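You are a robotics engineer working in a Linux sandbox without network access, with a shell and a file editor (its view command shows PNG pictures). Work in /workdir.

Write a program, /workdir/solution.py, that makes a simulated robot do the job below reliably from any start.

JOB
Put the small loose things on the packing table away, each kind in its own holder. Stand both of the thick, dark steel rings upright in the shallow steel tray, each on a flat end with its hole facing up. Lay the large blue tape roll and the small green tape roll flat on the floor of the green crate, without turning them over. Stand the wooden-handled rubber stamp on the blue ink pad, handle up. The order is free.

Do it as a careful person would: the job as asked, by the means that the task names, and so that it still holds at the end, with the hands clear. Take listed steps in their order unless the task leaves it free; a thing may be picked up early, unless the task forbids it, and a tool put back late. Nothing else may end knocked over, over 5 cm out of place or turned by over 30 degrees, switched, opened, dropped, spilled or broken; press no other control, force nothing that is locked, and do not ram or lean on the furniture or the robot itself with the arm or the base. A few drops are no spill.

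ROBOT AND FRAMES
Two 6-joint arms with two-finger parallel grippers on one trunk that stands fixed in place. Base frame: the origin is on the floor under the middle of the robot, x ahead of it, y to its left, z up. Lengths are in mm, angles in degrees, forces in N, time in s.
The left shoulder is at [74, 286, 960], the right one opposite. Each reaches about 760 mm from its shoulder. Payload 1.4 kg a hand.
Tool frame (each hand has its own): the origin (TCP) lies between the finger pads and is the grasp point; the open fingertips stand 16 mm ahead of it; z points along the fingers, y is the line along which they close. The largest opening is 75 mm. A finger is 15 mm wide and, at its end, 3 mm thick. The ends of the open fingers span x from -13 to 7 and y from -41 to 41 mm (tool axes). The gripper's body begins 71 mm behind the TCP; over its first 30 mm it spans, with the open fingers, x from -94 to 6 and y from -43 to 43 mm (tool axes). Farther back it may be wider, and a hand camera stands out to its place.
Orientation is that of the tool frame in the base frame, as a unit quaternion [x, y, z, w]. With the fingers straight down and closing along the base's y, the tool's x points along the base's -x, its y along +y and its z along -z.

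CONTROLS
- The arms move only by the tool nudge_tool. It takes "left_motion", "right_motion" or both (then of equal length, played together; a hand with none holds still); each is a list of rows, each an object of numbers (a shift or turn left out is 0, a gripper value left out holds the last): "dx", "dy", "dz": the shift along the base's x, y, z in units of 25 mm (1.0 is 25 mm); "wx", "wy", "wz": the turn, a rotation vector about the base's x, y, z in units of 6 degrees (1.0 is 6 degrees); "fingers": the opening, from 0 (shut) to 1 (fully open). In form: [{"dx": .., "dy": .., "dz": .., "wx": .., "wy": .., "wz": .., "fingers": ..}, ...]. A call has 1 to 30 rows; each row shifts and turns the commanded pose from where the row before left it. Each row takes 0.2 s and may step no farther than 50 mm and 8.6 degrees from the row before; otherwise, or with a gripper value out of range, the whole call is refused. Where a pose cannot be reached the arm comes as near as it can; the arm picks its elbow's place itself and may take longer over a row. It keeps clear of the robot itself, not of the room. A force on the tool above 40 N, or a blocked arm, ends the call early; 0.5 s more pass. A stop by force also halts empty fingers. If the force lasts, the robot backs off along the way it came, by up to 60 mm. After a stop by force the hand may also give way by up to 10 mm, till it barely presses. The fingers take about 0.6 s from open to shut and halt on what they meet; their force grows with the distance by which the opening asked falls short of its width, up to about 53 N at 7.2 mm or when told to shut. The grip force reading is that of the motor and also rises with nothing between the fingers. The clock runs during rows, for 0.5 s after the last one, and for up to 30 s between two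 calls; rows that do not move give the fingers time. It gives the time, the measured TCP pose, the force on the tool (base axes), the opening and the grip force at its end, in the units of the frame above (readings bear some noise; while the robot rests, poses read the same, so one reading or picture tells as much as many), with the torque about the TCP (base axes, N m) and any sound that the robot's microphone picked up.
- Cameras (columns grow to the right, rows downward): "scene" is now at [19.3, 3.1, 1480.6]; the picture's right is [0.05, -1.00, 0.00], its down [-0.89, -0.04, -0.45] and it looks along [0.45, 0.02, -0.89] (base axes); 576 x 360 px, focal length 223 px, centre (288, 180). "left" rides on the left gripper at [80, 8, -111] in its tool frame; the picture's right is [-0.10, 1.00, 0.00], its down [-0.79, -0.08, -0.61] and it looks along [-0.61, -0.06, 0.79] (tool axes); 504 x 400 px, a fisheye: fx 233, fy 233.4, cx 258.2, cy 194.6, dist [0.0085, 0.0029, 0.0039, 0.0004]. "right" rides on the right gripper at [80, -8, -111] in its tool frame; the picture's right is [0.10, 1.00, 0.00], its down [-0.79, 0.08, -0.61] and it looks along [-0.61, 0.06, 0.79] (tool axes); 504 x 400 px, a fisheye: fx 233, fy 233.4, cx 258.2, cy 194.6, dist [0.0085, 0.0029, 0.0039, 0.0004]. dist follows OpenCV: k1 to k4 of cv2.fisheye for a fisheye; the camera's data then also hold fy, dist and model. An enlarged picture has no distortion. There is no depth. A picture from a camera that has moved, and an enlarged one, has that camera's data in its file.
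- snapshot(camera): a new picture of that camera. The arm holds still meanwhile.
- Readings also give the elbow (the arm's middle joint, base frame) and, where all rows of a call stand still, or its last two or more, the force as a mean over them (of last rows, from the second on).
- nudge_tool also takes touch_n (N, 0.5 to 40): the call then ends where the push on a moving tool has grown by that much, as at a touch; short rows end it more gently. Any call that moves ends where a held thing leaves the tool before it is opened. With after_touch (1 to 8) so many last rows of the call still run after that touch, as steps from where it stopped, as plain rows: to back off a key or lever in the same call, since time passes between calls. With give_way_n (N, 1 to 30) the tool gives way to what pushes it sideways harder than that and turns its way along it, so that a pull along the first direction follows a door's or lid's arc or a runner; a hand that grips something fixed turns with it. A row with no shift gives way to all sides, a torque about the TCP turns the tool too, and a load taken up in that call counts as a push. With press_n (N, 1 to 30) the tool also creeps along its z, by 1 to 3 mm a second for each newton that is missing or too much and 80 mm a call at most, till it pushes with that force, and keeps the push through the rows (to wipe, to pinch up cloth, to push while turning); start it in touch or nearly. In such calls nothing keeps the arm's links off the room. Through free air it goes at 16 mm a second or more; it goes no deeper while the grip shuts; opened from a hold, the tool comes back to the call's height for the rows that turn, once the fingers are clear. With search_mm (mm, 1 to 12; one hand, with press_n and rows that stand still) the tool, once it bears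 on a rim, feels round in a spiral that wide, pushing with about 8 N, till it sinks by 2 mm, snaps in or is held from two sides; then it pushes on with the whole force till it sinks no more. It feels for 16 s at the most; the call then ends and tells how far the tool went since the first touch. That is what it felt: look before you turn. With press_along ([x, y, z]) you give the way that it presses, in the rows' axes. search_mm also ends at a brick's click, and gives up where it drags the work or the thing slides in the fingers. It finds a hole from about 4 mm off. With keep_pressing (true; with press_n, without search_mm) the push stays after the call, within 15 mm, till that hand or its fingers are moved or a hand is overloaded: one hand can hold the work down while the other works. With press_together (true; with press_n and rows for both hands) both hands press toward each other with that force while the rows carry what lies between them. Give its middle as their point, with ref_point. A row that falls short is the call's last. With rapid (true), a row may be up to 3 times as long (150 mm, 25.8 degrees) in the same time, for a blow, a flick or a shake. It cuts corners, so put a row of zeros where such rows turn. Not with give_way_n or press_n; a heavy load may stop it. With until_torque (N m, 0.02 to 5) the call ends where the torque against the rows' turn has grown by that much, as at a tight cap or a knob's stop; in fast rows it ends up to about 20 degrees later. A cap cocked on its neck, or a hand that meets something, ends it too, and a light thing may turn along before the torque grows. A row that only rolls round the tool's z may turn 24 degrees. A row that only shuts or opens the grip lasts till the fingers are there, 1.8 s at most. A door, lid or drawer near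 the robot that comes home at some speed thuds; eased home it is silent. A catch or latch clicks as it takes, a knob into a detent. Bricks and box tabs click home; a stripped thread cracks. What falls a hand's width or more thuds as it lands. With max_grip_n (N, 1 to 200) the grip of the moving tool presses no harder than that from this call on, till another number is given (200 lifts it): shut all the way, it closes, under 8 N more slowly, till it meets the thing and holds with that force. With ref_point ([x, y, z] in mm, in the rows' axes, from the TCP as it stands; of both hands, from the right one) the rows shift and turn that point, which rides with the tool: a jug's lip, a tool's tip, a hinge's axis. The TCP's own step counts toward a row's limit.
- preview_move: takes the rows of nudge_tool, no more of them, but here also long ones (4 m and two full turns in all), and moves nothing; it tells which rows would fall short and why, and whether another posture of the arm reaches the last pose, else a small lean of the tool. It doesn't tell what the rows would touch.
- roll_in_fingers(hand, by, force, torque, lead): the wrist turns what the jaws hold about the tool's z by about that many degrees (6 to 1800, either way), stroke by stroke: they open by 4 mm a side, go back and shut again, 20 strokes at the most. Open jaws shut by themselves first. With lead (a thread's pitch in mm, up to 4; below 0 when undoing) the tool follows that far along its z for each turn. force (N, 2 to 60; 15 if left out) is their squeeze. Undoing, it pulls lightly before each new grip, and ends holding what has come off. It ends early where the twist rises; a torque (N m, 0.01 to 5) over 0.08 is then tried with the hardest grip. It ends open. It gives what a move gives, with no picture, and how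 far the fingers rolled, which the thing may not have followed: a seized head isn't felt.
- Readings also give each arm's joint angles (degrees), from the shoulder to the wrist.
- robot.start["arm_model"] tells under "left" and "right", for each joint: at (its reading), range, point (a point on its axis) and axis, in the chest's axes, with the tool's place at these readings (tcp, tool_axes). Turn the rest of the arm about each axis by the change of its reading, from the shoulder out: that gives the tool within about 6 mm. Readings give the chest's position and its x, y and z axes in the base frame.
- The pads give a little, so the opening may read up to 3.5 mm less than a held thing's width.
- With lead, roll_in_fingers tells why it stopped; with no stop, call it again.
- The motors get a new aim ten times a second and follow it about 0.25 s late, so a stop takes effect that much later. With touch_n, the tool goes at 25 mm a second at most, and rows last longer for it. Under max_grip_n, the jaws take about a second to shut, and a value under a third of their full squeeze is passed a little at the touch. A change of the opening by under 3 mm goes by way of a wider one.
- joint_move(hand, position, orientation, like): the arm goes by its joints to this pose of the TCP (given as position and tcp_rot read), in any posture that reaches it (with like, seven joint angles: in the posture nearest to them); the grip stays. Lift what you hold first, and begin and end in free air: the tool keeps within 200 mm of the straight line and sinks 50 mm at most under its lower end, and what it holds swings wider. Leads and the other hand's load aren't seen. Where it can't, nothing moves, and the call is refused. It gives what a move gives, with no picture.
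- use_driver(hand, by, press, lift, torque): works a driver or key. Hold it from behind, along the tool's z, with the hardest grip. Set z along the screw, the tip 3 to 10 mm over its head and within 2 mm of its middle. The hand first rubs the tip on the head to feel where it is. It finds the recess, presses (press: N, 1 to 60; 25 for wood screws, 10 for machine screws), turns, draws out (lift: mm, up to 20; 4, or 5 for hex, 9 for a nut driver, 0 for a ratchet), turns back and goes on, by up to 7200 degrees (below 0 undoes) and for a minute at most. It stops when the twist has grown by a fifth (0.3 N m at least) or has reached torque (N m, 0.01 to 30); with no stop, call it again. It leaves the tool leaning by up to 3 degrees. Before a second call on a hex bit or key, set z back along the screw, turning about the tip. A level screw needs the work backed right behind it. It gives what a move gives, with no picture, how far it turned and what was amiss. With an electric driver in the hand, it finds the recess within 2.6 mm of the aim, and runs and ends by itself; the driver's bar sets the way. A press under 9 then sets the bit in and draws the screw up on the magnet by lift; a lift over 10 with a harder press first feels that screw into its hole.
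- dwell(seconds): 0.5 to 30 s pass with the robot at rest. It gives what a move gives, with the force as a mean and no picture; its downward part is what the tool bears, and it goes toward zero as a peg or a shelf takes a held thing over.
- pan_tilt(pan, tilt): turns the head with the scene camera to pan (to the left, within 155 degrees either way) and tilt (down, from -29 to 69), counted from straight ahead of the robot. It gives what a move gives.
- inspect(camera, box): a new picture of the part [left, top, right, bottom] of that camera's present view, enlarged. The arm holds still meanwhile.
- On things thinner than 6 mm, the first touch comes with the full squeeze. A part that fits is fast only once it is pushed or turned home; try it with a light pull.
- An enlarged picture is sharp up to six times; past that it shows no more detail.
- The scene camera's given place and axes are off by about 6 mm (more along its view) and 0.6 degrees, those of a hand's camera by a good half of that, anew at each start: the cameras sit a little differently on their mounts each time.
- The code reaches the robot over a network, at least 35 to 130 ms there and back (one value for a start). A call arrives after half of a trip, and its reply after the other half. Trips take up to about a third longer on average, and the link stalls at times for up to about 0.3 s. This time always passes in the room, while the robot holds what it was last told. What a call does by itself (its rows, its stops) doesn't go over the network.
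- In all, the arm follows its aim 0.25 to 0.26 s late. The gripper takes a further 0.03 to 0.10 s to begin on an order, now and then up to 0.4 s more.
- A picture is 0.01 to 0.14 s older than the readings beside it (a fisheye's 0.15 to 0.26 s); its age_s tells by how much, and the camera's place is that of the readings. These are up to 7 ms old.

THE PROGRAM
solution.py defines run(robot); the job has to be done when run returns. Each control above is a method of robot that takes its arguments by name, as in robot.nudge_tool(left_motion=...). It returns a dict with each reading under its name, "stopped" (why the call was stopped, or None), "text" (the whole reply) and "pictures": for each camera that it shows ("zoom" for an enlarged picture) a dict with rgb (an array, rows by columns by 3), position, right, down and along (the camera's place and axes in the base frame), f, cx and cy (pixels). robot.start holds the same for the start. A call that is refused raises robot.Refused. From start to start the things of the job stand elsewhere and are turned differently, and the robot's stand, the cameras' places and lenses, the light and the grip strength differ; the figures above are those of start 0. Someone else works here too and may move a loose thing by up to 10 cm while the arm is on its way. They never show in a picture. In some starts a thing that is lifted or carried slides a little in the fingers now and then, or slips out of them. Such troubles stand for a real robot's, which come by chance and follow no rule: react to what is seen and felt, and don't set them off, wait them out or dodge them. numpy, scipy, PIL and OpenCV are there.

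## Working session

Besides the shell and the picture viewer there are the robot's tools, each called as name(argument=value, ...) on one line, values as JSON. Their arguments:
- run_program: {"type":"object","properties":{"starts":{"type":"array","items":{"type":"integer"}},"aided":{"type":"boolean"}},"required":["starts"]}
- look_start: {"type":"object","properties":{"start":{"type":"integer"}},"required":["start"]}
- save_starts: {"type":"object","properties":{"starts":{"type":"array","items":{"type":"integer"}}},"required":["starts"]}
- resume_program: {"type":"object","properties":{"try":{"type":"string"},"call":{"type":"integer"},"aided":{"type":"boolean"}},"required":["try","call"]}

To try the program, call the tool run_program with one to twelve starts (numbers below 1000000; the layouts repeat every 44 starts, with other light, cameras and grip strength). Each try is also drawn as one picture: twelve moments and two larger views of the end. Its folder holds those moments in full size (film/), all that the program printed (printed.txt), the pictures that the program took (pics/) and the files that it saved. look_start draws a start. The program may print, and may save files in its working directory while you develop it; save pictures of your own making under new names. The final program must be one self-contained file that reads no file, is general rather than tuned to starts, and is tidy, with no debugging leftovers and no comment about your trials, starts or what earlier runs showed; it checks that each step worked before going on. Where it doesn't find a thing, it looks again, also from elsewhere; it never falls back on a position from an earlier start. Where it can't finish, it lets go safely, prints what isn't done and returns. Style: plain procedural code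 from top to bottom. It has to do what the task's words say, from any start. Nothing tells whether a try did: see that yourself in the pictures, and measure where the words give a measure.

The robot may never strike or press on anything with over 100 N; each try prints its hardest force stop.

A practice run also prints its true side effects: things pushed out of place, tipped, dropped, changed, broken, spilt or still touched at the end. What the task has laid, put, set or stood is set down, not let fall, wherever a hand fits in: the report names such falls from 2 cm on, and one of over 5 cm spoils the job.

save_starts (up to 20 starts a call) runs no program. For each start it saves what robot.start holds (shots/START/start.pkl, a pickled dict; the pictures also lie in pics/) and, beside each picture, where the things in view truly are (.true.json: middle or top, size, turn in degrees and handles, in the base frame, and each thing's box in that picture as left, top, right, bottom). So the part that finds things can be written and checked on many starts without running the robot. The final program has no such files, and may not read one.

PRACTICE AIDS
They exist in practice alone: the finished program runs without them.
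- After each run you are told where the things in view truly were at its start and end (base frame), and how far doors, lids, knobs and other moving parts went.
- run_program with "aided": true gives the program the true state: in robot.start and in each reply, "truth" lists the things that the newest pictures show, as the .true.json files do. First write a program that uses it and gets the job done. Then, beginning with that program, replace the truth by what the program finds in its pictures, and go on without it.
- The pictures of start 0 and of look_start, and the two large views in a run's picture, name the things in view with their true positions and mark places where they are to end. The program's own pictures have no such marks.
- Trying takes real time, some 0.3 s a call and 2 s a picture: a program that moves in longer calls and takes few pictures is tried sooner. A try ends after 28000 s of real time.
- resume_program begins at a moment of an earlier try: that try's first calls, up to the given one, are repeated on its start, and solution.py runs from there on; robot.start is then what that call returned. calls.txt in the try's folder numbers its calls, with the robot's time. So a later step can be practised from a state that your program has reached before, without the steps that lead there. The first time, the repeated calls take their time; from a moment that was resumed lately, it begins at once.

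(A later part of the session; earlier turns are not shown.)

run_program(starts=[491501,739702,523054,213913,490358,397695,786216,132996,450698,456974,441648,256115])

```text
start 491501: the program ran to its end; ended at 339 s after 183 calls; force stops 0; side effects: none; picture: runs/020_start491501/film.png
truly, at the start (base frame, mm): steel bush middle [404.0, -346.0, 765.0], turned -132.0 degrees; steel tray top [644.0, -392.0, 753.0], turned 149.0 degrees; steel bush middle [341.0, -155.0, 765.0], turned 119.0 degrees; masking tape middle [426.0, -50.0, 762.0], turned 180.0 degrees; insulating tape middle [406.0, 174.0, 759.0], turned 6.0 degrees; rubber stamp middle [390.0, 320.0, 789.0], turned -31.0 degrees; ink pad top [590.0, 183.0, 764.0], turned 33.0 degrees; ink pad middle [570.0, 214.0, 758.0], turned 33.0 degrees; bright green crate middle [616.0, -50.0, 815.0], turned -90.0 degrees
truly, at the end (base frame, mm): steel bush middle [608.0, -366.0, 769.0], turned -152.0 degrees; steel tray top [644.0, -392.0, 753.0], turned 149.0 degrees; steel bush middle [669.0, -408.0, 769.0], turned 21.0 degrees; masking tape middle [618.0, -97.0, 771.0], turned -67.0 degrees; insulating tape middle [617.0, 16.0, 768.0], turned 45.0 degrees; rubber stamp middle [594.0, 181.0, 803.0], turned 33.0 degrees; ink pad top [590.0, 183.0, 764.0], turned 33.0 degrees
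Setback: the blue tape roll has slipped out
Everything is put away.

start 739702: the program ran to its end; ended at 335 s after 175 calls; force stops 0; side effects: none; picture: runs/020_start739702/film.png
truly, at the start (base frame, mm): steel bush middle [475.0, -326.0, 765.0], turned 24.0 degrees; steel tray top [625.0, -273.0, 753.0], turned 77.0 degrees; steel bush middle [415.0, -135.0, 765.0], turned -6.0 degrees; masking tape middle [451.0, 6.0, 762.0], turned 174.0 degrees; insulating tape middle [477.0, 262.0, 759.0], turned -113.0 degrees; rubber stamp middle [446.0, 399.0, 789.0], turned 30.0 degrees; ink pad top [587.0, 314.0, 764.0], turned -113.0 degrees; bright green crate middle [631.0, 50.0, 815.0], turned -90.0 degrees; steel tray middle [625.0, -273.0, 762.0], turned 77.0 degrees; ink pad middle [620.0, 300.0, 758.0], turned -113.0 degrees
truly, at the end (base frame, mm): steel bush middle [605.0, -299.0, 769.0], turned 20.0 degrees; steel tray top [625.0, -273.0, 753.0], turned 77.0 degrees; steel bush middle [636.0, -231.0, 769.0], turned 13.0 degrees; masking tape middle [614.0, 115.0, 771.0], turned -152.0 degrees; bright green crate top [627.0, 46.0, 759.0], turned -92.0 degrees; insulating tape middle [628.0, -22.0, 768.0], turned -124.0 degrees; rubber stamp middle [592.0, 315.0, 803.0], turned 67.0 degrees; ink pad top [587.0, 314.0, 764.0], turned -113.0 degrees
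Everything is put away.

start 523054: the program ran to its end; ended at 325 s after 176 calls; force stops 0; side effects: none; picture: runs/020_start523054/film.png
truly, at the start (base frame, mm): steel bush middle [460.0, -388.0, 765.0], turned 146.0 degrees; steel tray top [609.0, -266.0, 753.0], turned 178.0 degrees; steel bush middle [349.0, -288.0, 765.0], turned -110.0 degrees; masking tape middle [431.0, -97.0, 762.0], turned -79.0 degrees; bright green crate top [682.0, 3.0, 759.0], turned 169.0 degrees; insulating tape middle [352.0, 46.0, 759.0], turned 60.0 degrees; rubber stamp middle [434.0, 143.0, 789.0], turned 27.0 degrees; ink pad top [537.0, 332.0, 764.0], turned 148.0 degrees; steel tray middle [609.0, -266.0, 762.0], turned 178.0 degrees; ink pad middle [518.0, 301.0, 758.0], turned 148.0 degrees; bright green crate middle [682.0, 3.0, 815.0], turned 169.0 degrees
truly, at the end (base frame, mm): steel bush middle [562.0, -266.0, 769.0], turned 154.0 degrees; steel tray top [609.0, -266.0, 753.0], turned 178.0 degrees; steel bush middle [640.0, -267.0, 769.0], turned -70.0 degrees; masking tape middle [714.0, -7.0, 771.0], turned 29.0 degrees; bright green crate top [682.0, 3.0, 759.0], turned 170.0 degrees; insulating tape middle [595.0, 19.0, 768.0], turned -60.0 degrees; rubber stamp middle [538.0, 330.0, 803.0], turned -32.0 degrees; ink pad top [537.0, 332.0, 764.0], turned 148.0 degrees
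Everything is put away.

start 213913: the program ran to its end; ended at 252 s after 139 calls; force stops 0; side effects: none; picture: runs/020_start213913/film.png
truly, at the start (base frame, mm): steel bush middle [338.0, -393.0, 765.0], turned 81.0 degrees; steel tray top [480.0, -372.0, 753.0], turned 180.0 degrees; steel bush middle [326.0, -299.0, 765.0], turned 30.0 degrees; masking tape middle [352.0, -140.0, 762.0], turned 180.0 degrees; bright green crate top [595.0, -176.0, 759.0], turned 174.0 degrees; insulating tape middle [282.0, -18.0, 759.0], turned -134.0 degrees; rubber stamp middle [334.0, 138.0, 789.0], turned -31.0 degrees; ink pad top [534.0, 224.0, 764.0], turned 28.0 degrees; steel tray middle [480.0, -372.0, 762.0], turned 180.0 degrees; bright green crate middle [595.0, -176.0, 815.0], turned 174.0 degrees; ink pad middle [517.0, 256.0, 758.0], turned 28.0 degrees
truly, at the end (base frame, mm): steel bush middle [529.0, -372.0, 769.0], turned 81.0 degrees; steel tray top [480.0, -372.0, 753.0], turned 180.0 degrees; steel bush middle [457.0, -373.0, 769.0], turned 23.0 degrees; masking tape middle [643.0, -197.0, 771.0], turned 140.0 degrees; bright green crate top [595.0, -172.0, 759.0], turned 174.0 degrees; rubber stamp middle [540.0, 227.0, 803.0], turned 28.0 degrees; ink pad top [534.0, 224.0, 764.0], turned 28.0 degrees
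Setback: the green tape roll has been moved
Everything is put away.

start 490358: the program ran to its end; ended at 239 s after 127 calls; force stops 0; side effects: none; picture: runs/020_start490358/film.png
truly, at the start (base frame, mm): steel bush middle [298.0, -387.0, 765.0], turned -58.0 degrees; steel tray top [487.0, -431.0, 753.0], turned -13.0 degrees; steel bush middle [309.0, -307.0, 765.0], turned 175.0 degrees; masking tape middle [284.0, -182.0, 762.0], turned 97.0 degrees; bright green crate top [588.0, -154.0, 759.0], turned 105.0 degrees; insulating tape middle [289.0, 10.0, 759.0], turned 118.0 degrees; rubber stamp middle [292.0, 192.0, 789.0], turned 97.0 degrees; ink pad top [575.0, 125.0, 764.0], turned 45.0 degrees; steel tray middle [487.0, -431.0, 762.0], turned -13.0 degrees; bright green crate middle [588.0, -154.0, 815.0], turned 105.0 degrees; ink pad middle [549.0, 151.0, 758.0], turned 45.0 degrees
truly, at the end (base frame, mm): steel bush middle [446.0, -423.0, 769.0], turned -22.0 degrees; steel tray top [487.0, -431.0, 753.0], turned -13.0 degrees; steel bush middle [534.0, -443.0, 769.0], turned 162.0 degrees; masking tape middle [626.0, -213.0, 771.0], turned 175.0 degrees; bright green crate top [585.0, -154.0, 759.0], turned 106.0 degrees; insulating tape middle [569.0, -89.0, 768.0], turned 155.0 degrees; rubber stamp middle [576.0, 126.0, 803.0], turned 46.0 degrees; ink pad top [575.0, 125.0, 764.0], turned 45.0 degrees; steel tray middle [487.0, -431.0, 762.0], turned -13.0 degrees
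Everything is put away.

start 397695: the program ran to its end; ended at 243 s after 127 calls; force stops 0; side effects: none; picture: runs/020_start397695/film.png
truly, at the start (base frame, mm): steel bush middle [365.0, -263.0, 765.0], turned 57.0 degrees; steel bush middle [347.0, -94.0, 765.0], turned 127.0 degrees; masking tape middle [372.0, 67.0, 762.0], turned 27.0 degrees; insulating tape middle [357.0, 220.0, 759.0], turned -38.0 degrees; rubber stamp middle [408.0, 314.0, 789.0], turned -39.0 degrees; bright green crate middle [570.0, 82.0, 815.0], turned -90.0 degrees; ink pad middle [562.0, 339.0, 758.0], turned 107.0 degrees
truly, at the end (base frame, mm): steel bush middle [600.0, -274.0, 769.0], turned 84.0 degrees; steel tray top [635.0, -246.0, 753.0], turned 37.0 degrees; steel bush middle [661.0, -229.0, 769.0], turned 136.0 degrees; masking tape middle [555.0, 19.0, 771.0], turned -6.0 degrees; insulating tape middle [529.0, 126.0, 768.0], turned -15.0 degrees; rubber stamp middle [599.0, 350.0, 803.0], turned -73.0 degrees; ink pad top [597.0, 349.0, 764.0], turned 107.0 degrees
Everything is put away.

start 786216: the program ran to its end; ended at 250 s after 131 calls; force stops 0; side effects: none; picture: runs/020_start786216/film.png
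truly, at the start (base frame, mm): steel bush middle [445.0, -128.0, 765.0], turned -54.0 degrees; steel tray top [601.0, -180.0, 753.0], turned -82.0 degrees; steel bush middle [323.0, -119.0, 765.0], turned -95.0 degrees; masking tape middle [334.0, 114.0, 762.0], turned -5.0 degrees; bright green crate top [594.0, 53.0, 759.0], turned 1.0 degrees; insulating tape middle [335.0, 256.0, 759.0], turned -62.0 degrees; rubber stamp middle [307.0, 418.0, 789.0], turned 104.0 degrees; bright green crate middle [594.0, 53.0, 815.0], turned 1.0 degrees; ink pad middle [652.0, 281.0, 758.0], turned -161.0 degrees
truly, at the end (base frame, mm): steel bush middle [615.0, -226.0, 769.0], turned -155.0 degrees; steel tray top [601.0, -180.0, 753.0], turned -82.0 degrees; steel bush middle [584.0, -152.0, 769.0], turned -96.0 degrees; masking tape middle [531.0, 34.0, 771.0], turned 10.0 degrees; bright green crate top [594.0, 53.0, 759.0], turned 1.0 degrees; insulating tape middle [641.0, 51.0, 768.0], turned 6.0 degrees; rubber stamp middle [631.0, 314.0, 803.0], turned 15.0 degrees; ink pad top [640.0, 315.0, 764.0], turned -161.0 degrees
Everything is put away.

start 132996: the program ran to its end; ended at 258 s after 138 calls; force stops 0; side effects: none; picture: runs/020_start132996/film.png
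truly, at the start (base frame, mm): steel bush middle [371.0, -323.0, 765.0], turned -150.0 degrees; steel tray top [552.0, -239.0, 753.0], turned -64.0 degrees; steel bush middle [363.0, -159.0, 765.0], turned -169.0 degrees; masking tape middle [368.0, 41.0, 762.0], turned -107.0 degrees; insulating tape middle [392.0, 208.0, 759.0], turned -86.0 degrees; rubber stamp middle [397.0, 293.0, 789.0], turned -85.0 degrees; bright green crate middle [570.0, 69.0, 815.0], turned -90.0 degrees; ink pad middle [563.0, 322.0, 758.0], turned 104.0 degrees; steel tray middle [552.0, -239.0, 762.0], turned -64.0 degrees
truly, at the end (base frame, mm): steel bush middle [556.0, -201.0, 769.0], turned -124.0 degrees; steel tray top [552.0, -239.0, 753.0], turned -64.0 degrees; steel bush middle [573.0, -280.0, 769.0], turned 95.0 degrees; masking tape middle [554.0, 135.0, 771.0], turned -68.0 degrees; bright green crate top [570.0, 69.0, 759.0], turned -90.0 degrees; insulating tape middle [572.0, 1.0, 768.0], turned -146.0 degrees; rubber stamp middle [601.0, 330.0, 803.0], turned -75.0 degrees; ink pad top [598.0, 330.0, 764.0], turned 104.0 degrees
Setback: the blue tape roll has been moved
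Everything is put away.

start 450698: the program ran to its end; ended at 329 s after 181 calls; force stops 0; side effects: none; picture: runs/020_start450698/film.png
truly, at the start (base frame, mm): steel bush middle [420.0, -372.0, 765.0], turned 121.0 degrees; steel tray top [657.0, -285.0, 753.0], turned 19.0 degrees; steel bush middle [317.0, -194.0, 765.0], turned -83.0 degrees; masking tape middle [380.0, -31.0, 762.0], turned 164.0 degrees; bright green crate top [649.0, -12.0, 759.0], turned 161.0 degrees; insulating tape middle [364.0, 93.0, 759.0], turned -13.0 degrees; rubber stamp middle [427.0, 260.0, 789.0], turned 5.0 degrees; ink pad top [609.0, 242.0, 764.0], turned -80.0 degrees; bright green crate middle [649.0, -12.0, 815.0], turned 161.0 degrees; steel tray middle [657.0, -285.0, 762.0], turned 19.0 degrees; ink pad middle [645.0, 248.0, 758.0], turned -80.0 degrees
truly, at the end (base frame, mm): steel bush middle [612.0, -300.0, 769.0], turned 150.0 degrees; steel tray top [657.0, -285.0, 753.0], turned 19.0 degrees; steel bush middle [683.0, -277.0, 769.0], turned -25.0 degrees; masking tape middle [582.0, -10.0, 771.0], turned 99.0 degrees; bright green crate top [649.0, -13.0, 759.0], turned 161.0 degrees; insulating tape middle [714.0, -37.0, 768.0], turned -2.0 degrees; rubber stamp middle [611.0, 241.0, 803.0], turned -81.0 degrees; ink pad top [609.0, 242.0, 764.0], turned -80.0 degrees
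Everything is put away.

start 456974: the program ran to its end; ended at 322 s after 162 calls; force stops 0; side effects: none; picture: runs/020_start456974/film.png
truly, at the start (base frame, mm): steel bush middle [323.0, -270.0, 765.0], turned 172.0 degrees; steel tray top [517.0, -259.0, 753.0], turned -12.0 degrees; steel bush middle [441.0, -123.0, 765.0], turned 8.0 degrees; masking tape middle [312.0, -62.0, 762.0], turned 75.0 degrees; insulating tape middle [370.0, 96.0, 759.0], turned 83.0 degrees; rubber stamp middle [285.0, 218.0, 789.0], turned 122.0 degrees; ink pad top [429.0, 254.0, 764.0], turned -22.0 degrees; ink pad middle [442.0, 288.0, 758.0], turned -22.0 degrees; bright green crate middle [597.0, 22.0, 815.0], turned 95.0 degrees; steel tray middle [517.0, -259.0, 762.0], turned -12.0 degrees
truly, at the end (base frame, mm): steel bush middle [562.0, -270.0, 769.0], turned 159.0 degrees; steel tray top [517.0, -259.0, 753.0], turned -12.0 degrees; steel bush middle [476.0, -251.0, 769.0], turned -144.0 degrees; masking tape middle [584.0, 82.0, 771.0], turned 84.0 degrees; bright green crate top [593.0, 18.0, 759.0], turned 94.0 degrees; insulating tape middle [602.0, -26.0, 768.0], turned 47.0 degrees; rubber stamp middle [431.0, 256.0, 803.0], turned 160.0 degrees; ink pad top [429.0, 254.0, 764.0], turned -22.0 degrees
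Everything is put away.

start 441648: the program ran to its end; ended at 476 s after 270 calls; force stops 0; side effects: none; picture: runs/020_start441648/film.png
truly, at the start (base frame, mm): steel bush middle [505.0, -340.0, 765.0], turned 77.0 degrees; steel tray top [717.0, -373.0, 753.0], turned 94.0 degrees; steel bush middle [374.0, -197.0, 765.0], turned 51.0 degrees; masking tape middle [489.0, 28.0, 762.0], turned -86.0 degrees; bright green crate top [726.0, -132.0, 759.0], turned 175.0 degrees; insulating tape middle [377.0, 20.0, 759.0], turned -178.0 degrees; rubber stamp middle [478.0, 266.0, 789.0], turned -93.0 degrees; ink pad top [787.0, 260.0, 764.0], turned 135.0 degrees
truly, at the end (base frame, mm): steel bush middle [713.0, -345.0, 769.0], turned 90.0 degrees; steel tray top [717.0, -373.0, 753.0], turned 94.0 degrees; steel bush middle [705.0, -421.0, 769.0], turned -16.0 degrees; masking tape middle [758.0, -127.0, 771.0], turned 108.0 degrees; bright green crate top [723.0, -129.0, 759.0], turned 176.0 degrees; insulating tape middle [622.0, -44.0, 889.0], turned 100.0 degrees; rubber stamp middle [786.0, 259.0, 803.0], turned -49.0 degrees; ink pad top [787.0, 260.0, 764.0], turned 135.0 degrees
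Setback: stopped in row 28 (right hand): the held thing left the tool; the commanded pose is now the measured one
Setback: no way to move the green tape roll
Setback: no way to move the green tape roll
Setback: no way to move the green tape roll
Setback: no way to move the green tape roll
Setback: no way to move the green tape roll
Setback: no way to move the green tape roll
Setback: no way to move the green tape roll
Setback: no way to move the green tape roll
Setback: no way to move the green tape roll
Setback: no way to move the green tape roll
Not done: green tape roll not put away. Last trouble: no way to move the green tape roll.

start 256115: the program ran to its end; ended at 366 s after 193 calls; force stops 0; side effects: none; picture: runs/020_start256115/film.png
truly, at the start (base frame, mm): steel bush middle [401.0, -420.0, 765.0], turned -32.0 degrees; steel tray top [580.0, -428.0, 753.0], turned 180.0 degrees; steel bush middle [400.0, -303.0, 765.0], turned 30.0 degrees; masking tape middle [416.0, -111.0, 762.0], turned -16.0 degrees; bright green crate top [667.0, -216.0, 759.0], turned 11.0 degrees; insulating tape middle [368.0, 55.0, 759.0], turned -180.0 degrees; rubber stamp middle [471.0, 42.0, 789.0], turned 151.0 degrees; ink pad top [654.0, 114.0, 764.0], turned -11.0 degrees; steel tray middle [580.0, -428.0, 762.0], turned 180.0 degrees; ink pad middle [661.0, 149.0, 758.0], turned -11.0 degrees
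truly, at the end (base frame, mm): steel bush middle [535.0, -429.0, 769.0], turned -12.0 degrees; steel tray top [580.0, -428.0, 753.0], turned 180.0 degrees; steel bush middle [611.0, -429.0, 769.0], turned 30.0 degrees; masking tape middle [607.0, -245.0, 771.0], turned -119.0 degrees; bright green crate top [667.0, -214.0, 759.0], turned 11.0 degrees; insulating tape middle [711.0, -205.0, 768.0], turned 143.0 degrees; rubber stamp middle [658.0, 114.0, 803.0], turned 169.0 degrees; ink pad top [654.0, 114.0, 764.0], turned -11.0 degrees
Everything is put away.
```

```bash
cd /workdir && grep -n -v " look " runs/020_start441648/trace.txt | sed -n '30,120p' | cut -c1-260; grep " look " runs/020_start441648/trace.txt | tail -22 | cut -c1-200
```

```text
45:131.4 place [-46.5  13.5   3. ] 5.79 0.0
47:136.9 hold 46.9 0.77 0.93 [-0.  -0.1  0.2  0.8  0.2 -0.1] lean 3.0 [(np.float64(0.83), np.float64(0.63))]
48:142.9 unsettled [-2.2 -0.4  1.1  0.1 -0.7 -0. ]
50:145.3 hold 46.9 0.77 0.95 [ 0.1  0.2  0.   0.  -0.2  0. ] lean 1.1 [(np.float64(0.75), np.float64(0.63))]
51:150.9 unsettled [-5.4 -0.5 -1.2  0.2 -0.8 -0.2]
52:153.4 pressed [ 0.7 -0.1  2.5] [-4.6  1.1 -1.5] (array([-11.5,  72.1,  48.2,  15.1,  85.8,  -1.2]), np.float64(23.550156787510446), np.float64(34.16654626332389))
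54:157.5 set bush [ 1.3 -1.8  0. ] 1.0 0.91
55:157.5 station in place inf
56:157.5 station [-176.4   36. ] 10.21
57:157.5 CARRY blue None 12.92
58:157.5 GRASP blue right [447.4  57.1 770.5] (array([42.4, 66.5, 49.6, 48.9, 88.8, -3.5]), np.float64(25.496568950943526), np.float64(35.59373462917351))
61:178.3 down [-0.7  0.8 -2.   0.  -0.1 -0. ] [-0.7  0.3  2.5]
63:178.3 error [-0.1  0.9  2.5]
64:180.0 width 16.7
65:182.5 place [ 480. -300.  750.] 12.87 12.85
67:189.1 hold 16.5 0.69 0.98 [-0.5  1.7  1.3 -0.5 -0.1  0.9] lean 0.4 []
69:192.7 hold 16.5 0.69 0.97 [-0.   0.   0.1  0.  -0.   0.1] lean 0.1 []
70:195.4 pressed [0.4 1.  1. ] [-0.7  0.7  4.9] (array([  5.9,  40. , 100.5,  24.9,  89.7,  -1. ]), np.float64(141.46461520559006), np.float64(54.46010147021056))
72:199.7 set blue [-0.6  0.5  0. ] 0.93 0.99
73:199.7 CARRY green None 12.07
74:199.7 GRASP green right [371.9  17.2 770.5] (array([45.1, 46.3, 88.3, 31.2, 89.6, -1.4]), np.float64(106.07836324321767), np.float64(56.7674075062854))
77:213.9 unsettled [-1.2  0.5 -0.3 -0.  -0.3 -0.2]
78:216.3 down [-3.1  0.  -2.5  0.  -0.4  0.1] [-0.6  0.7  1.4]
80:216.3 error [2.3 1.6 3.5]
81:220.5 width 59.4
82:222.9 place [420.  90. 750.] 12.05 12.05
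84:225.2 hold 59.4 0.79 0.91 [ 0.4  0.5  0.4 -0.2  0.3 -0.1] lean 0.2 []
85:230.8 unsettled [-1.8 -0.4 -0.5  0.1 -0.4  0. ]
87:232.9 hold 59.4 0.79 1.0 [-0.  -0.   0.   0.2  0.1  0.1] lean 0.4 []
88:238.6 unsettled [ 1.6  0.  -1.4 -0.   0.6  0. ]
89:241.2 pressed [1.3 1.6 1.4] [-2.9 -2.6  1.3] (array([47. , 66.1, 50.2, 49.5, 90.1, -0.1]), np.float64(26.261509640980364), np.float64(36.16963965002457))
91:245.5 set green [0.6 1.  0. ] 1.0 1.0
92:245.5 SLIDE [ 726.1 -128.7] 175.93 [552.8 -93.2] 5.58 [ 67.1  94.  120.8]
93:245.5 GRASP crate right [ 652.5 -217.7  870.8] (array([ 9.4, 54.1, 56.5, 30.7, 99.2, 13.4]), np.float64(36.15424339195272), np.float64(42.543049171018))
96:260.6 down [-7.5  0.8 -5.  -0.4 -1.2  0.2] [-0.8 -0.5  2. ]
98:260.6 error [2.  0.4 8.7]
99:266.2 width 17.8
100:272.1 slid 17.8 [ 1.3 -3.1  1.6  0.6  0.2  0.8] [ 5.   1.  -0.2]
102:277.0 crate [-1.3  6.3  0.   0.   0.  -1. ]
103:277.0 station in place 4.26
104:277.0 station [0. 0.] 4.26
105:277.0 CARRY blue crate 9.54
106:277.0 GRASP blue right [ 526.3 -296.5  771.1] (array([-8.7, 59.6, 66.3, 56.7, 80.6, 83. ]), np.float64(54.18641881121886), np.float64(31.29131636091303))
109:289.0 down [ 0.9  0.9 -0.7 -0.3  0.1 -0.1] [-0.3  0.4  1.6]
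111:289.0 error [0.7 0.2 0.9]
112:290.5 width 20.7
113:293.0 place [-33.5   0.    9. ] 8.52 5.19
115:304.5 hold 20.0 0.68 1.0 [ 5.1 -3.2  0.1  2.1  0.   5. ] lean 2.1 [(np.float64(0.51), np.float64(1.0))]
117:309.8 hold 20.0 0.68 0.9 [-0.1 -0.3 -0.3 -0.4  0.2  0.2] lean 1.7 [(np.float64(0.28), np.float64(0.94))]
118:312.9 pressed [2.5 1.8 0.5] [3.8 1.8 3.5] (array([  24.8,   61.4,   59.9,   55.7,  100.1, -107.8]), np.float64(42.194113753626084), np.float64(10.18047922418019))
120:317.2 set blue [-2.4 -3.7  0. ] 0.83 0.89
121:317.2 CARRY green crate 6.3
122:317.2 GRASP green right [421.8  90.5 770.6] (array([  52.7,   68.1,   47.4,   64. ,   95.3, -104.3]), np.float64(22.768956425849012), np.float64(13.658226814642191))
125:330.5 down [-0.5 -2.4 -2.   0.3  0.2 -0. ] [-0.6 -1.5  1.4]
127:330.5 error [1.2 2.1 2.1]
128:333.4 width 60.5
129:335.7 place [92.  0.  9.] 5.35 3.02
130:341.8 TEXT 30 ['stopped in row 28 (right hand): the held thing left the tool; the commanded pose is now the measured one'] [ 35.2  51.3  37.4  83.9  91.2 -23.5] [23.2 51.2 42.7 82.4 87.8 31. ]
131:341.8 STOP stopped in row 28 (right hand): the held thing left the tool; the commanded pose is now the measured one 0.0 [447.4 -46.9 947.2]
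132:341.8 SETBACK stopped in row 28 (right hand): the held thing left the tool; the commanded pose is now the measured one
133:350.8 survey 44 cr[554.1 -99.9]1.0/0.9 pa[757.2 240.7]0.8/0.8 tr[ 718.4 -377.1]1.0/0.7 bl[588.4 -99.4]1.0/1.0 st[780.1 263.7]1.0/0.9 bu[ 713.5 -338.5]1.0/0.9 bu[ 706.  -416.1]1.0/0.9
134:352.3 survey 45 cr[554.1 -99.9]1.0/0.9 pa[757.2 240.7]0.8/0.8 tr[ 718.4 -377.1]1.0/0.6 bl[588.4 -99.4]1.0/1.0 st[780.1 263.7]1.0/0.9 bu[ 713.5 -338.5]1.0/0.9 bu[ 706.  -416.1]1.0/0.9
135:353.9 survey 46 cr[554.1 -99.9]1.0/0.9 pa[757.2 240.7]0.8/0.8 tr[ 718.4 -377.1]1.0/0.6 bl[588.4 -99.4]1.0/1.0 st[780.1 263.7]0.8/0.9 bu[ 713.5 -338.5]1.0/0.9 bu[ 706.  -416.1]1.0/0.9
143:406.3 SLIDE [ 553.1 -103. ] 175.33 [ 727.1 -129. ] 5.44 [ 67.1  94.  120.8]
144:406.3 GRASP crate right [ 478.6 -191.3  870.8] (array([ 17.7,  19. , 114.6,   9.6, 104.8,  20.3]), np.float64(188.70323492686327), np.float64(40.35410714692466))
147:416.4 down [-0.  -0.3 -0.3  0.2  0.2 -0. ] [ 0.4 -0.2  1.2]
149:416.4 error [-0.7 -1.  -0.1]
150:417.9 width 17.8
151:423.3 slid 17.8 [-0.2  3.6 -1.9 -0.6 -0.2 -0.7] [-8.9 -1.1 -0.6]
153:427.8 crate [ 3.1 -4.1  0.   0.   0.   1.2]
154:435.8 survey 58 cr[ 724.4 -124.6]1.0/0.9 pa[758.2 239.7]0.8/0.8 tr[ 717.9 -371. ]1.0/0.7 bl[ 757.4 -122.5]1.0/0.8 st[780.3 263.4]1.0/0.9 bu[ 714.8 -342.1]1.0/0.9 bu[ 707.1 -419.9]1.0/0.9
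155:437.2 survey 59 cr[ 724.4 -124.6]1.0/0.9 pa[758.2 239.7]0.8/0.8 tr[ 717.9 -371. ]1.0/0.8 bl[ 757.4 -122.5]1.0/0.9 st[780.3 263.4]1.0/1.0 bu[ 714.8 -342.1]1.0/0.9 bu[ 707.1 -419.9]1.0/0.9 gr[734.  -50.4]0.4/0.5
156:437.2 station in place inf
157:437.2 station [-208.4   25.5] 8.63
158:437.2 CARRY green None inf
159:437.2 SETBACK no way to move the green tape roll
160:441.0 survey 60 cr[ 724.4 -124.6]1.0/0.9 pa[758.2 239.7]0.8/0.8 tr[ 717.9 -371. ]1.0/0.7 bl[ 757.4 -122.5]0.9/0.9 st[780.3 263.4]1.0/0.9 bu[ 714.8 -342.1]1.0/0.9 bu[ 707.1 -419.9]1.0/0.9 gr[734.  -50.4]0.4/0.5
161:441.0 station in place inf
162:441.0 station [-208.4   25.5] 8.63
163:441.0 CARRY green None inf
164:441.0 SETBACK no way to move the green tape roll
165:444.6 survey 61 cr[ 724.4 -124.6]1.0/0.9 pa[758.2 239.7]0.8/0.8 tr[ 717.9 -371. ]1.0/0.7 bl[ 757.4 -122.5]0.9/0.9 st[780.3 263.4]1.0/0.9 bu[ 714.8 -342.1]1.0/0.9 bu[ 707.1 -419.9]1.0/0.9 gr[734.  -50.4]0.4/0.5
166:444.6 station in place inf
167:444.6 station [-208.4   25.5] 8.63
168:444.6 CARRY green None inf
169:444.6 SETBACK no way to move the green tape roll
170:448.1 survey 62 cr[ 724.4 -124.6]1.0/0.9 pa[758.2 239.7]0.8/0.8 tr[ 717.9 -371. ]1.0/0.7 bl[ 757.4 -122.5]0.9/0.9 st[780.3 263.4]1.0/0.9 bu[ 714.8 -342.1]1.0/0.9 bu[ 707.1 -419.9]1.0/0.9 gr[734.  -50.4]0.4/0.5
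171:448.1 station in place inf
172:448.1 station [-208.4   25.5] 8.63
173:448.1 CARRY green None inf
174:448.1 SETBACK no way to move the green tape roll
260.6 look 33 right [ 654.9 -217.1  879.5] corr [ 0.2 -0.1 -0.3  0.   0.1 -0. ] cr0.7/1.0 tr0.9/0.6 bu1.0/0.9 bu1.0/0.9
277.0 look 34 right [ 477.9 -186.   952.6] corr [-0.6 -0.2 -1.6 -0.  -0.3  0.1] cr0.9/1.0 pa0.5/1.0 tr0.9/0.7 bl0.6/1.0 st1.0/0.7 bu1.0/0.9 bu0.9/1.0
283.5 look 35 right [ 530.5 -296.8  857.9] corr [-0.3  1.4  1.1 -0.3 -0.  -0.2] tr0.6/0.6 bl0.9/1.0 bu1.0/0.9 bu0.4/1.0
286.2 look 36 right [ 526.7 -295.6  803.9] corr [-0.3  0.1  0.2 -0.1  0.  -0.1] tr0.7/0.5 bl0.8/0.9 bu1.0/0.9 bu0.5/0.9
289.0 look 37 right [ 526.9 -295.3  772. ] corr [-0.4 -0.2 -0.1  0.   0.   0. ] tr0.6/0.5 bl0.8/0.9 bu1.0/0.9 bu0.6/0.9
304.5 look 38 right [ 553.5 -136.4  928.5] corr [ 0.5  0.2  1.3 -0.3  0.   0. ] cr0.5/1.0 pa0.8/0.9 st0.8/0.7
309.8 look 39 right [ 560.6 -138.8  811.4] corr [ 0.  0.  0. -0. -0.  0.] cr0.3/0.9
317.2 look 40 right [ 559.3 -138.3  845.5] corr [ 0.7  0.1  0.7 -0.  -0.1  0. ] cr0.4/0.9 bl0.8/0.9
323.6 look 41 right [420.9  92.2 860.9] corr [-2.5  0.3 -0.1 -0.   0.  -0. ] cr0.2/1.0 gr1.0/0.9
326.7 look 42 right [423.   93.7 799.9] corr [ 0.6 -0.2 -0.4  0.1 -0.   0. ] gr1.0/0.9
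330.5 look 43 right [422.5  92.7 772.7] corr [ 0.7  0.6 -0.  -0.1  0.   0.2] gr0.9/1.0
359.8 look 47 right [ 478.  -128.8  970.9] corr [-1.5  0.9 -1.9 -0.  -0.3 -0.2] cr0.8/0.9 pa0.2/1.0 tr1.0/0.6 bl0.9/0.9 bu1.0/0.9 bu1.0/0.9
369.2 look 48 left [341.4 324.7 972. ] corr [-3.9  0.9 -2.5  0.1 -0.8 -0.3] cr0.9/0.9
372.5 look 49 left [358.3  51.9 972.3] corr [ 1.9  1.7 -1.5 -0.3  0.1 -0.1] cr0.1/0.2 pa0.8/0.7 bl0.3/0.2 st1.0/0.8
381.9 look 50 right [ 340.3 -321.4  969.7] corr [-0.5 -0.5  0.2 -0.1 -0.2  0.1] cr0.6/0.8 pa0.6/1.0 bl0.5/1.0 st1.0/0.8
390.8 look 51 left [620.9 320.8 969.7] corr [ 2.8 -3.9  1.   0.2  0.5  0.2] cr0.2/1.0 pa0.8/0.8 st1.0/0.9
394.1 look 52 left [566.8  67.  967.2] corr [ 1.8  1.8  1.  -0.4  0.2  0. ] cr0.6/0.9 pa0.8/0.8 bl0.4/1.0 st1.0/0.8
406.3 look 53 right [ 620.  -325.4  967.2] corr [2.5 0.3 0.5 0.  0.5 0.1] cr0.4/0.9 tr1.0/0.6 bl0.1/0.6 st0.2/0.6 bu1.0/0.9 bu1.0/0.9
410.4 look 54 right [ 477.6 -192.7  955.1] corr [ 0.1 -0.9 -0.5 -0.  -0.  -0.1] cr0.8/1.0 pa0.5/0.9 tr0.9/0.7 bl1.0/0.9 st1.0/0.7 bu1.0/0.9 bu0.9/1.0
413.1 look 55 right [ 478.6 -189.2  912.9] corr [-0.6  1.  -0.4 -0.1 -0.1 -0. ] cr0.8/0.9 tr0.9/0.6 bl0.8/0.9 st0.4/0.6 bu0.9/1.0 bu0.9/1.0
416.4 look 56 right [ 478.8 -188.6  870.7] corr [ 0.5 -0.1 -0.   0.   0.1 -0. ] cr0.7/0.7 tr0.7/0.7 bu0.9/1.0 bu0.9/1.0
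427.8 look 57 right [ 649.8 -216.6  956.1] corr [-0.1  0.8  0.6  0.1  0.1 -0.1] cr0.9/1.0 pa0.3/0.0 tr0.9/0.8 bl1.0/0.9 st0.5/0.6 bu1.0/0.9 bu1.0/0.8
```

View /workdir/runs/020_start441648/film.png

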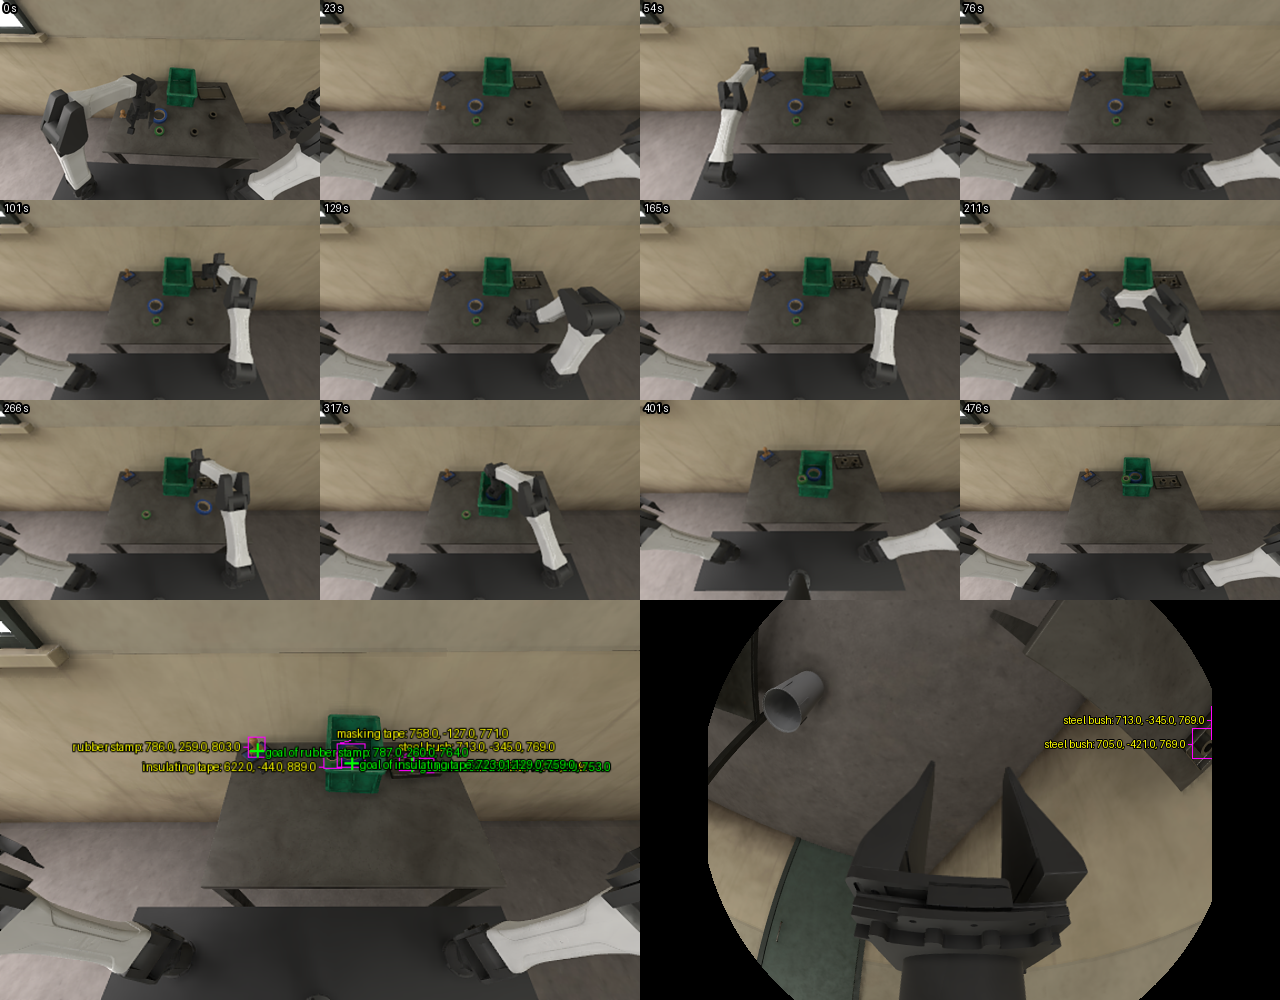

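```bash
cd /workdir && for f in $(grep -l -E "slipped|left the tool" runs/*/trace.txt); do echo "== $f"; grep -B7 -A3 -E "SETBACK.*(slipped|left the tool)" $f | cut -c1-230; done 2>/dev/null | head -90; grep -n "" runs/020_start441648/calls.txt | sed -n '175,200p' | cut -c1-140
```

```text
== runs/014_start10/trace.txt
== runs/018_start28/trace.txt
156.4 look 20 left [381.4  91.2 799.2] corr [-0.1 -0.1  0.3  0.  -0.   0. ] cr0.4/0.7 pa0.4/0.7 tr0.5/0.7 bl0.9/1.0 gr0.6/1.0 st0.3/0.2 bu0.3/0.3 bu0.8/0.6
159.7 down [ 0.2 -0.5 -0.6  0.1  0.1  0.2] [0.4 1.7 2. ]
159.7 look 21 left [379.1  91.7 768.3] corr [ 0.2 -0.1  0.1  0.  -0.   0.1] cr0.3/0.1 tr0.1/0.2 bl0.8/0.8 gr0.7/0.9 st0.2/0.2 bu0.2/0.8
159.7 error [-0.6  0.2  0.1]
161.4 width 18.7
164.3 TEXT 9 ['stopped in row 9 (left hand): the held thing left the tool; the commanded pose is now the measured one'] [ 35.4  14.4 141.  -22.1  93.3   5. ] [ 35.4  13.6 140.5 -22.6  93.2   5. ]
164.3 STOP stopped in row 9 (left hand): the held thing left the tool; the commanded pose is now the measured one 0.0 [376.5  95.  814.4]
164.3 SETBACK stopped in row 9 (left hand): the held thing left the tool; the commanded pose is now the measured one
175.8 survey 22 cr[569.7  74.9]1.0/1.0 pa[561.2 328. ]0.8/0.9 tr[ 544.4 -233. ]1.0/0.8 gr[388.  214.6]1.0/1.0 st[596.4 336.9]1.0/0.9 bu[ 547.  -199.2]1.0/0.8 bu[ 566.3 -275.5]1.0/0.8 bl[359.4  56.2]1.0/1.0
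175.8 station in place 6.15
175.8 station [0. 0.] 6.15
== runs/020_start441648/trace.txt
330.5 down [-0.5 -2.4 -2.   0.3  0.2 -0. ] [-0.6 -1.5  1.4]
330.5 look 43 right [422.5  92.7 772.7] corr [ 0.7  0.6 -0.  -0.1  0.   0.2] gr0.9/1.0
330.5 error [1.2 2.1 2.1]
333.4 width 60.5
335.7 place [92.  0.  9.] 5.35 3.02
341.8 TEXT 30 ['stopped in row 28 (right hand): the held thing left the tool; the commanded pose is now the measured one'] [ 35.2  51.3  37.4  83.9  91.2 -23.5] [23.2 51.2 42.7 82.4 87.8 31. ]
341.8 STOP stopped in row 28 (right hand): the held thing left the tool; the commanded pose is now the measured one 0.0 [447.4 -46.9 947.2]
341.8 SETBACK stopped in row 28 (right hand): the held thing left the tool; the commanded pose is now the measured one
350.8 survey 44 cr[554.1 -99.9]1.0/0.9 pa[757.2 240.7]0.8/0.8 tr[ 718.4 -377.1]1.0/0.7 bl[588.4 -99.4]1.0/1.0 st[780.1 263.7]1.0/0.9 bu[ 713.5 -338.5]1.0/0.9 bu[ 706.  -416.1]1.0/0.9
352.3 survey 45 cr[554.1 -99.9]1.0/0.9 pa[757.2 240.7]0.8/0.8 tr[ 718.4 -377.1]1.0/0.6 bl[588.4 -99.4]1.0/1.0 st[780.1 263.7]1.0/0.9 bu[ 713.5 -338.5]1.0/0.9 bu[ 706.  -416.1]1.0/0.9
353.9 survey 46 cr[554.1 -99.9]1.0/0.9 pa[757.2 240.7]0.8/0.8 tr[ 718.4 -377.1]1.0/0.6 bl[588.4 -99.4]1.0/1.0 st[780.1 263.7]0.8/0.9 bu[ 713.5 -338.5]1.0/0.9 bu[ 706.  -416.1]1.0/0.9
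== runs/020_start491501/trace.txt
228.9 error [ 0.2  0.4 -0.1]
230.4 width 20.7
232.8 place [-50.2   0.    9. ] 7.81 2.26
241.9 look 32 right [ 559.7 -113.4  927.1] corr [-2.1  4.1  0.1 -0.6 -0.1  0.2] cr0.7/1.0 pa0.1/0.2 tr0.2/0.8 st0.5/0.9
241.9 hold 19.2 0.64 1.0 [ 4.1 -0.2  1.6 -3.3  8.4 -5.5] lean 12.3 [(np.float64(0.65), np.float64(1.0))]
241.9 levelled 9.01 21.72
247.9 look 33 right [ 566.5 -111.2  806.4] corr [-0.9  1.4  3.1 -0.4 -0.3 -0. ] cr0.4/0.7
247.9 SETBACK the blue tape roll has slipped out
261.7 survey 34 cr[528.6 -89. ]1.0/1.0 pa[564.  211.1]0.9/0.9 tr[ 640.7 -399.1]1.0/0.7 gr[399.3 171. ]1.0/1.0 st[587.4 178.7]1.0/0.8 bu[ 603.2 -372.6]1.0/0.9 bu[ 665.8 -414.2]1.0/0.9 bl[ 534.7 -134.8]0.6/1.0
261.7 station in place 2.22
261.7 station [0. 0.] 2.22
175:175 323.6 s snapshot
176:176 326.7 s nudge_tool
177:177 326.7 s snapshot
178:178 328.2 s nudge_tool
179:179 330.5 s nudge_tool
180:180 330.6 s snapshot
181:181 332.0 s nudge_tool
182:182 333.4 s nudge_tool
183:183 335.7 s nudge_tool
184:184 341.8 s nudge_tool
185:185 342.5 s joint_move
186:186 343.8 s nudge_tool
187:187 349.8 s nudge_tool
188:188 350.8 s pan_tilt
189:189 350.9 s inspect
190:190 350.9 s inspect
191:191 352.3 s pan_tilt
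192:192 352.4 s inspect
193:193 352.4 s inspect
194:194 353.9 s pan_tilt
195:195 353.9 s inspect
196:196 354.0 s inspect
197:197 359.8 s nudge_tool
198:198 359.8 s snapshot
199:199 365.6 s nudge_tool
200:200 369.2 s nudge_tool
```

```bash
cd /workdir && cat show.py; python3 show.py 1 020_start441648:44,47,54,59
```

```text
import sys
exec(open('/workdir/solution.py').read());exec(open('/workdir/dv.py').read())
def view_of(l):
    v=make_view(l['picture'],l.get('pose',np.eye(4)));v['rgb']=l['picture']['rgb']
    if 'blind' in l: v['blind']=l['blind']
    return v
if __name__=='__main__':
    ims=[]
    s=float(sys.argv[1])
    for a in sys.argv[2:]:
        run,ix=a.split(':');L=pickle.load(open(glob.glob(f'/workdir/runs/{run}/log.pkl')[0],'rb'))
        for i in eval('['+ix+']'):
            l=L[i];v=view_of(l);im=draw(v,l.get('after',l['things']),s)
            cv2.putText(im,f'{run}:{i}',(3,14),0,.5,(255,255,255));ims.append(im[:int(360*s)])
    sheet(ims,3 if s<1.3 else 2)
```

View /workdir/tmp/g.png

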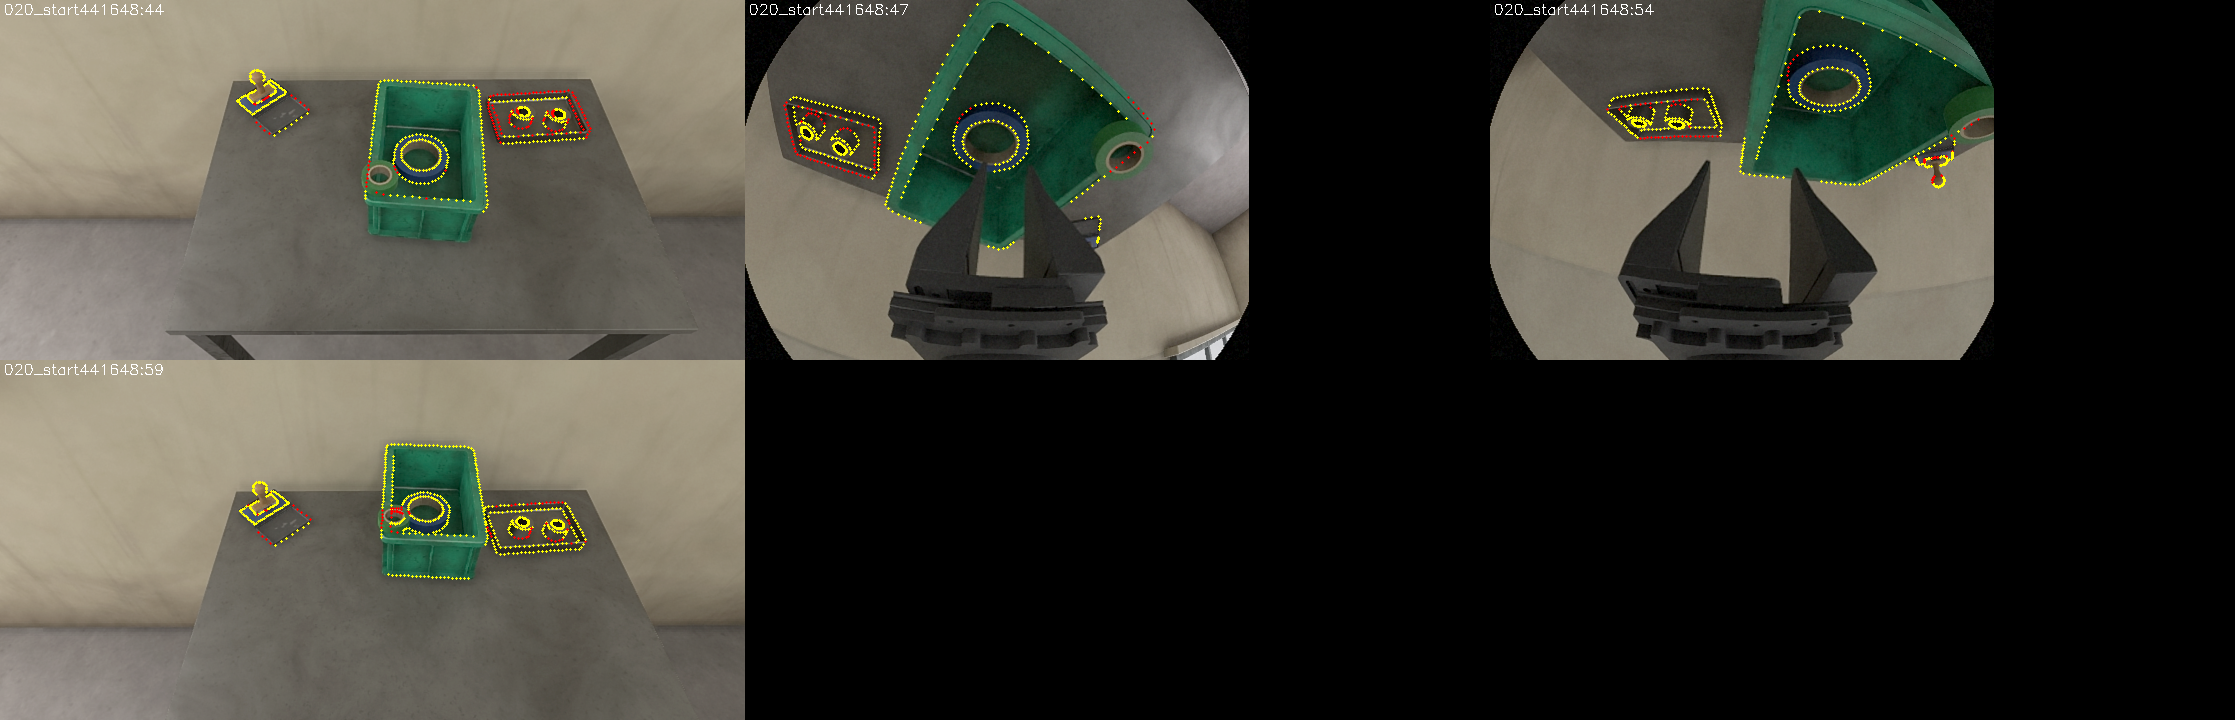

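```bash
cd /workdir && cat dv.py; grep -n -i -E "left the|slip" runs/014_start10/*.txt | head
```

```text
import glob,pickle,json
NM={'steel bush':'bush','masking tape':'blue','insulating tape':'green','rubber stamp':'stamp','ink pad':'pad','steel tray':'tray','bright green crate':'crate'}
def truth_things(tr):
    out=[]
    for t in (tr['things'] if isinstance(tr,dict) else tr):
        k=NM[t['name']];p=t.get('top',t.get('centre'))
        T=shift(p[0],p[1],TABLE)@turn('z',t['yaw'])
        if k=='pad' and 'top' in t: T=T@shift(0,36,0)
        if not any(o['kind']==k and distance(o['pose'],T)<8 for o in out): out.append(dict(kind=k,pose=T))
    return out
def draw(v,things,s=2,others=()):
    im=cv2.resize((255*(v['rgb']/255)**.7).astype(np.uint8),None,fx=s,fy=s,interpolation=cv2.INTER_CUBIC)
    A,T,ch,ix,_=visible_edges(v,things,list(others))
    if len(A):
        uv,n=edge_normals(v,A,T);e,g=nearest_edges(v,ch,uv,n,2)
        for u,ee,gg in zip(uv,e,g): cv2.circle(im,tuple(int(x) for x in (u+.5)*s),1,(255,255,0) if gg>.25 and abs(ee)<1.2 else (255,0,0),-1)
    return im
def sheet(ims,nc,fn='/workdir/tmp/g.png'):
    h=max(i.shape[0] for i in ims);w=max(i.shape[1] for i in ims)
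    ims=[np.pad(i,((0,h-i.shape[0]),(0,w-i.shape[1]),(0,0))) for i in ims]
    while len(ims)%nc: ims.append(ims[0]*0)
    cv2.imwrite(fn,np.vstack([np.hstack(ims[i:i+nc]) for i in range(0,len(ims),nc)])[...,::-1])
runs/014_start10/printed.txt:2:Setback: stopped in row 7 (left hand): the held thing left the tool; the commanded pose is now the measured one
runs/014_start10/trace.txt:130:319.2 STOP stopped in row 7 (left hand): the held thing left the tool; the commanded pose is now the measured one 0.0 [338.4  86.6 918.9]
```

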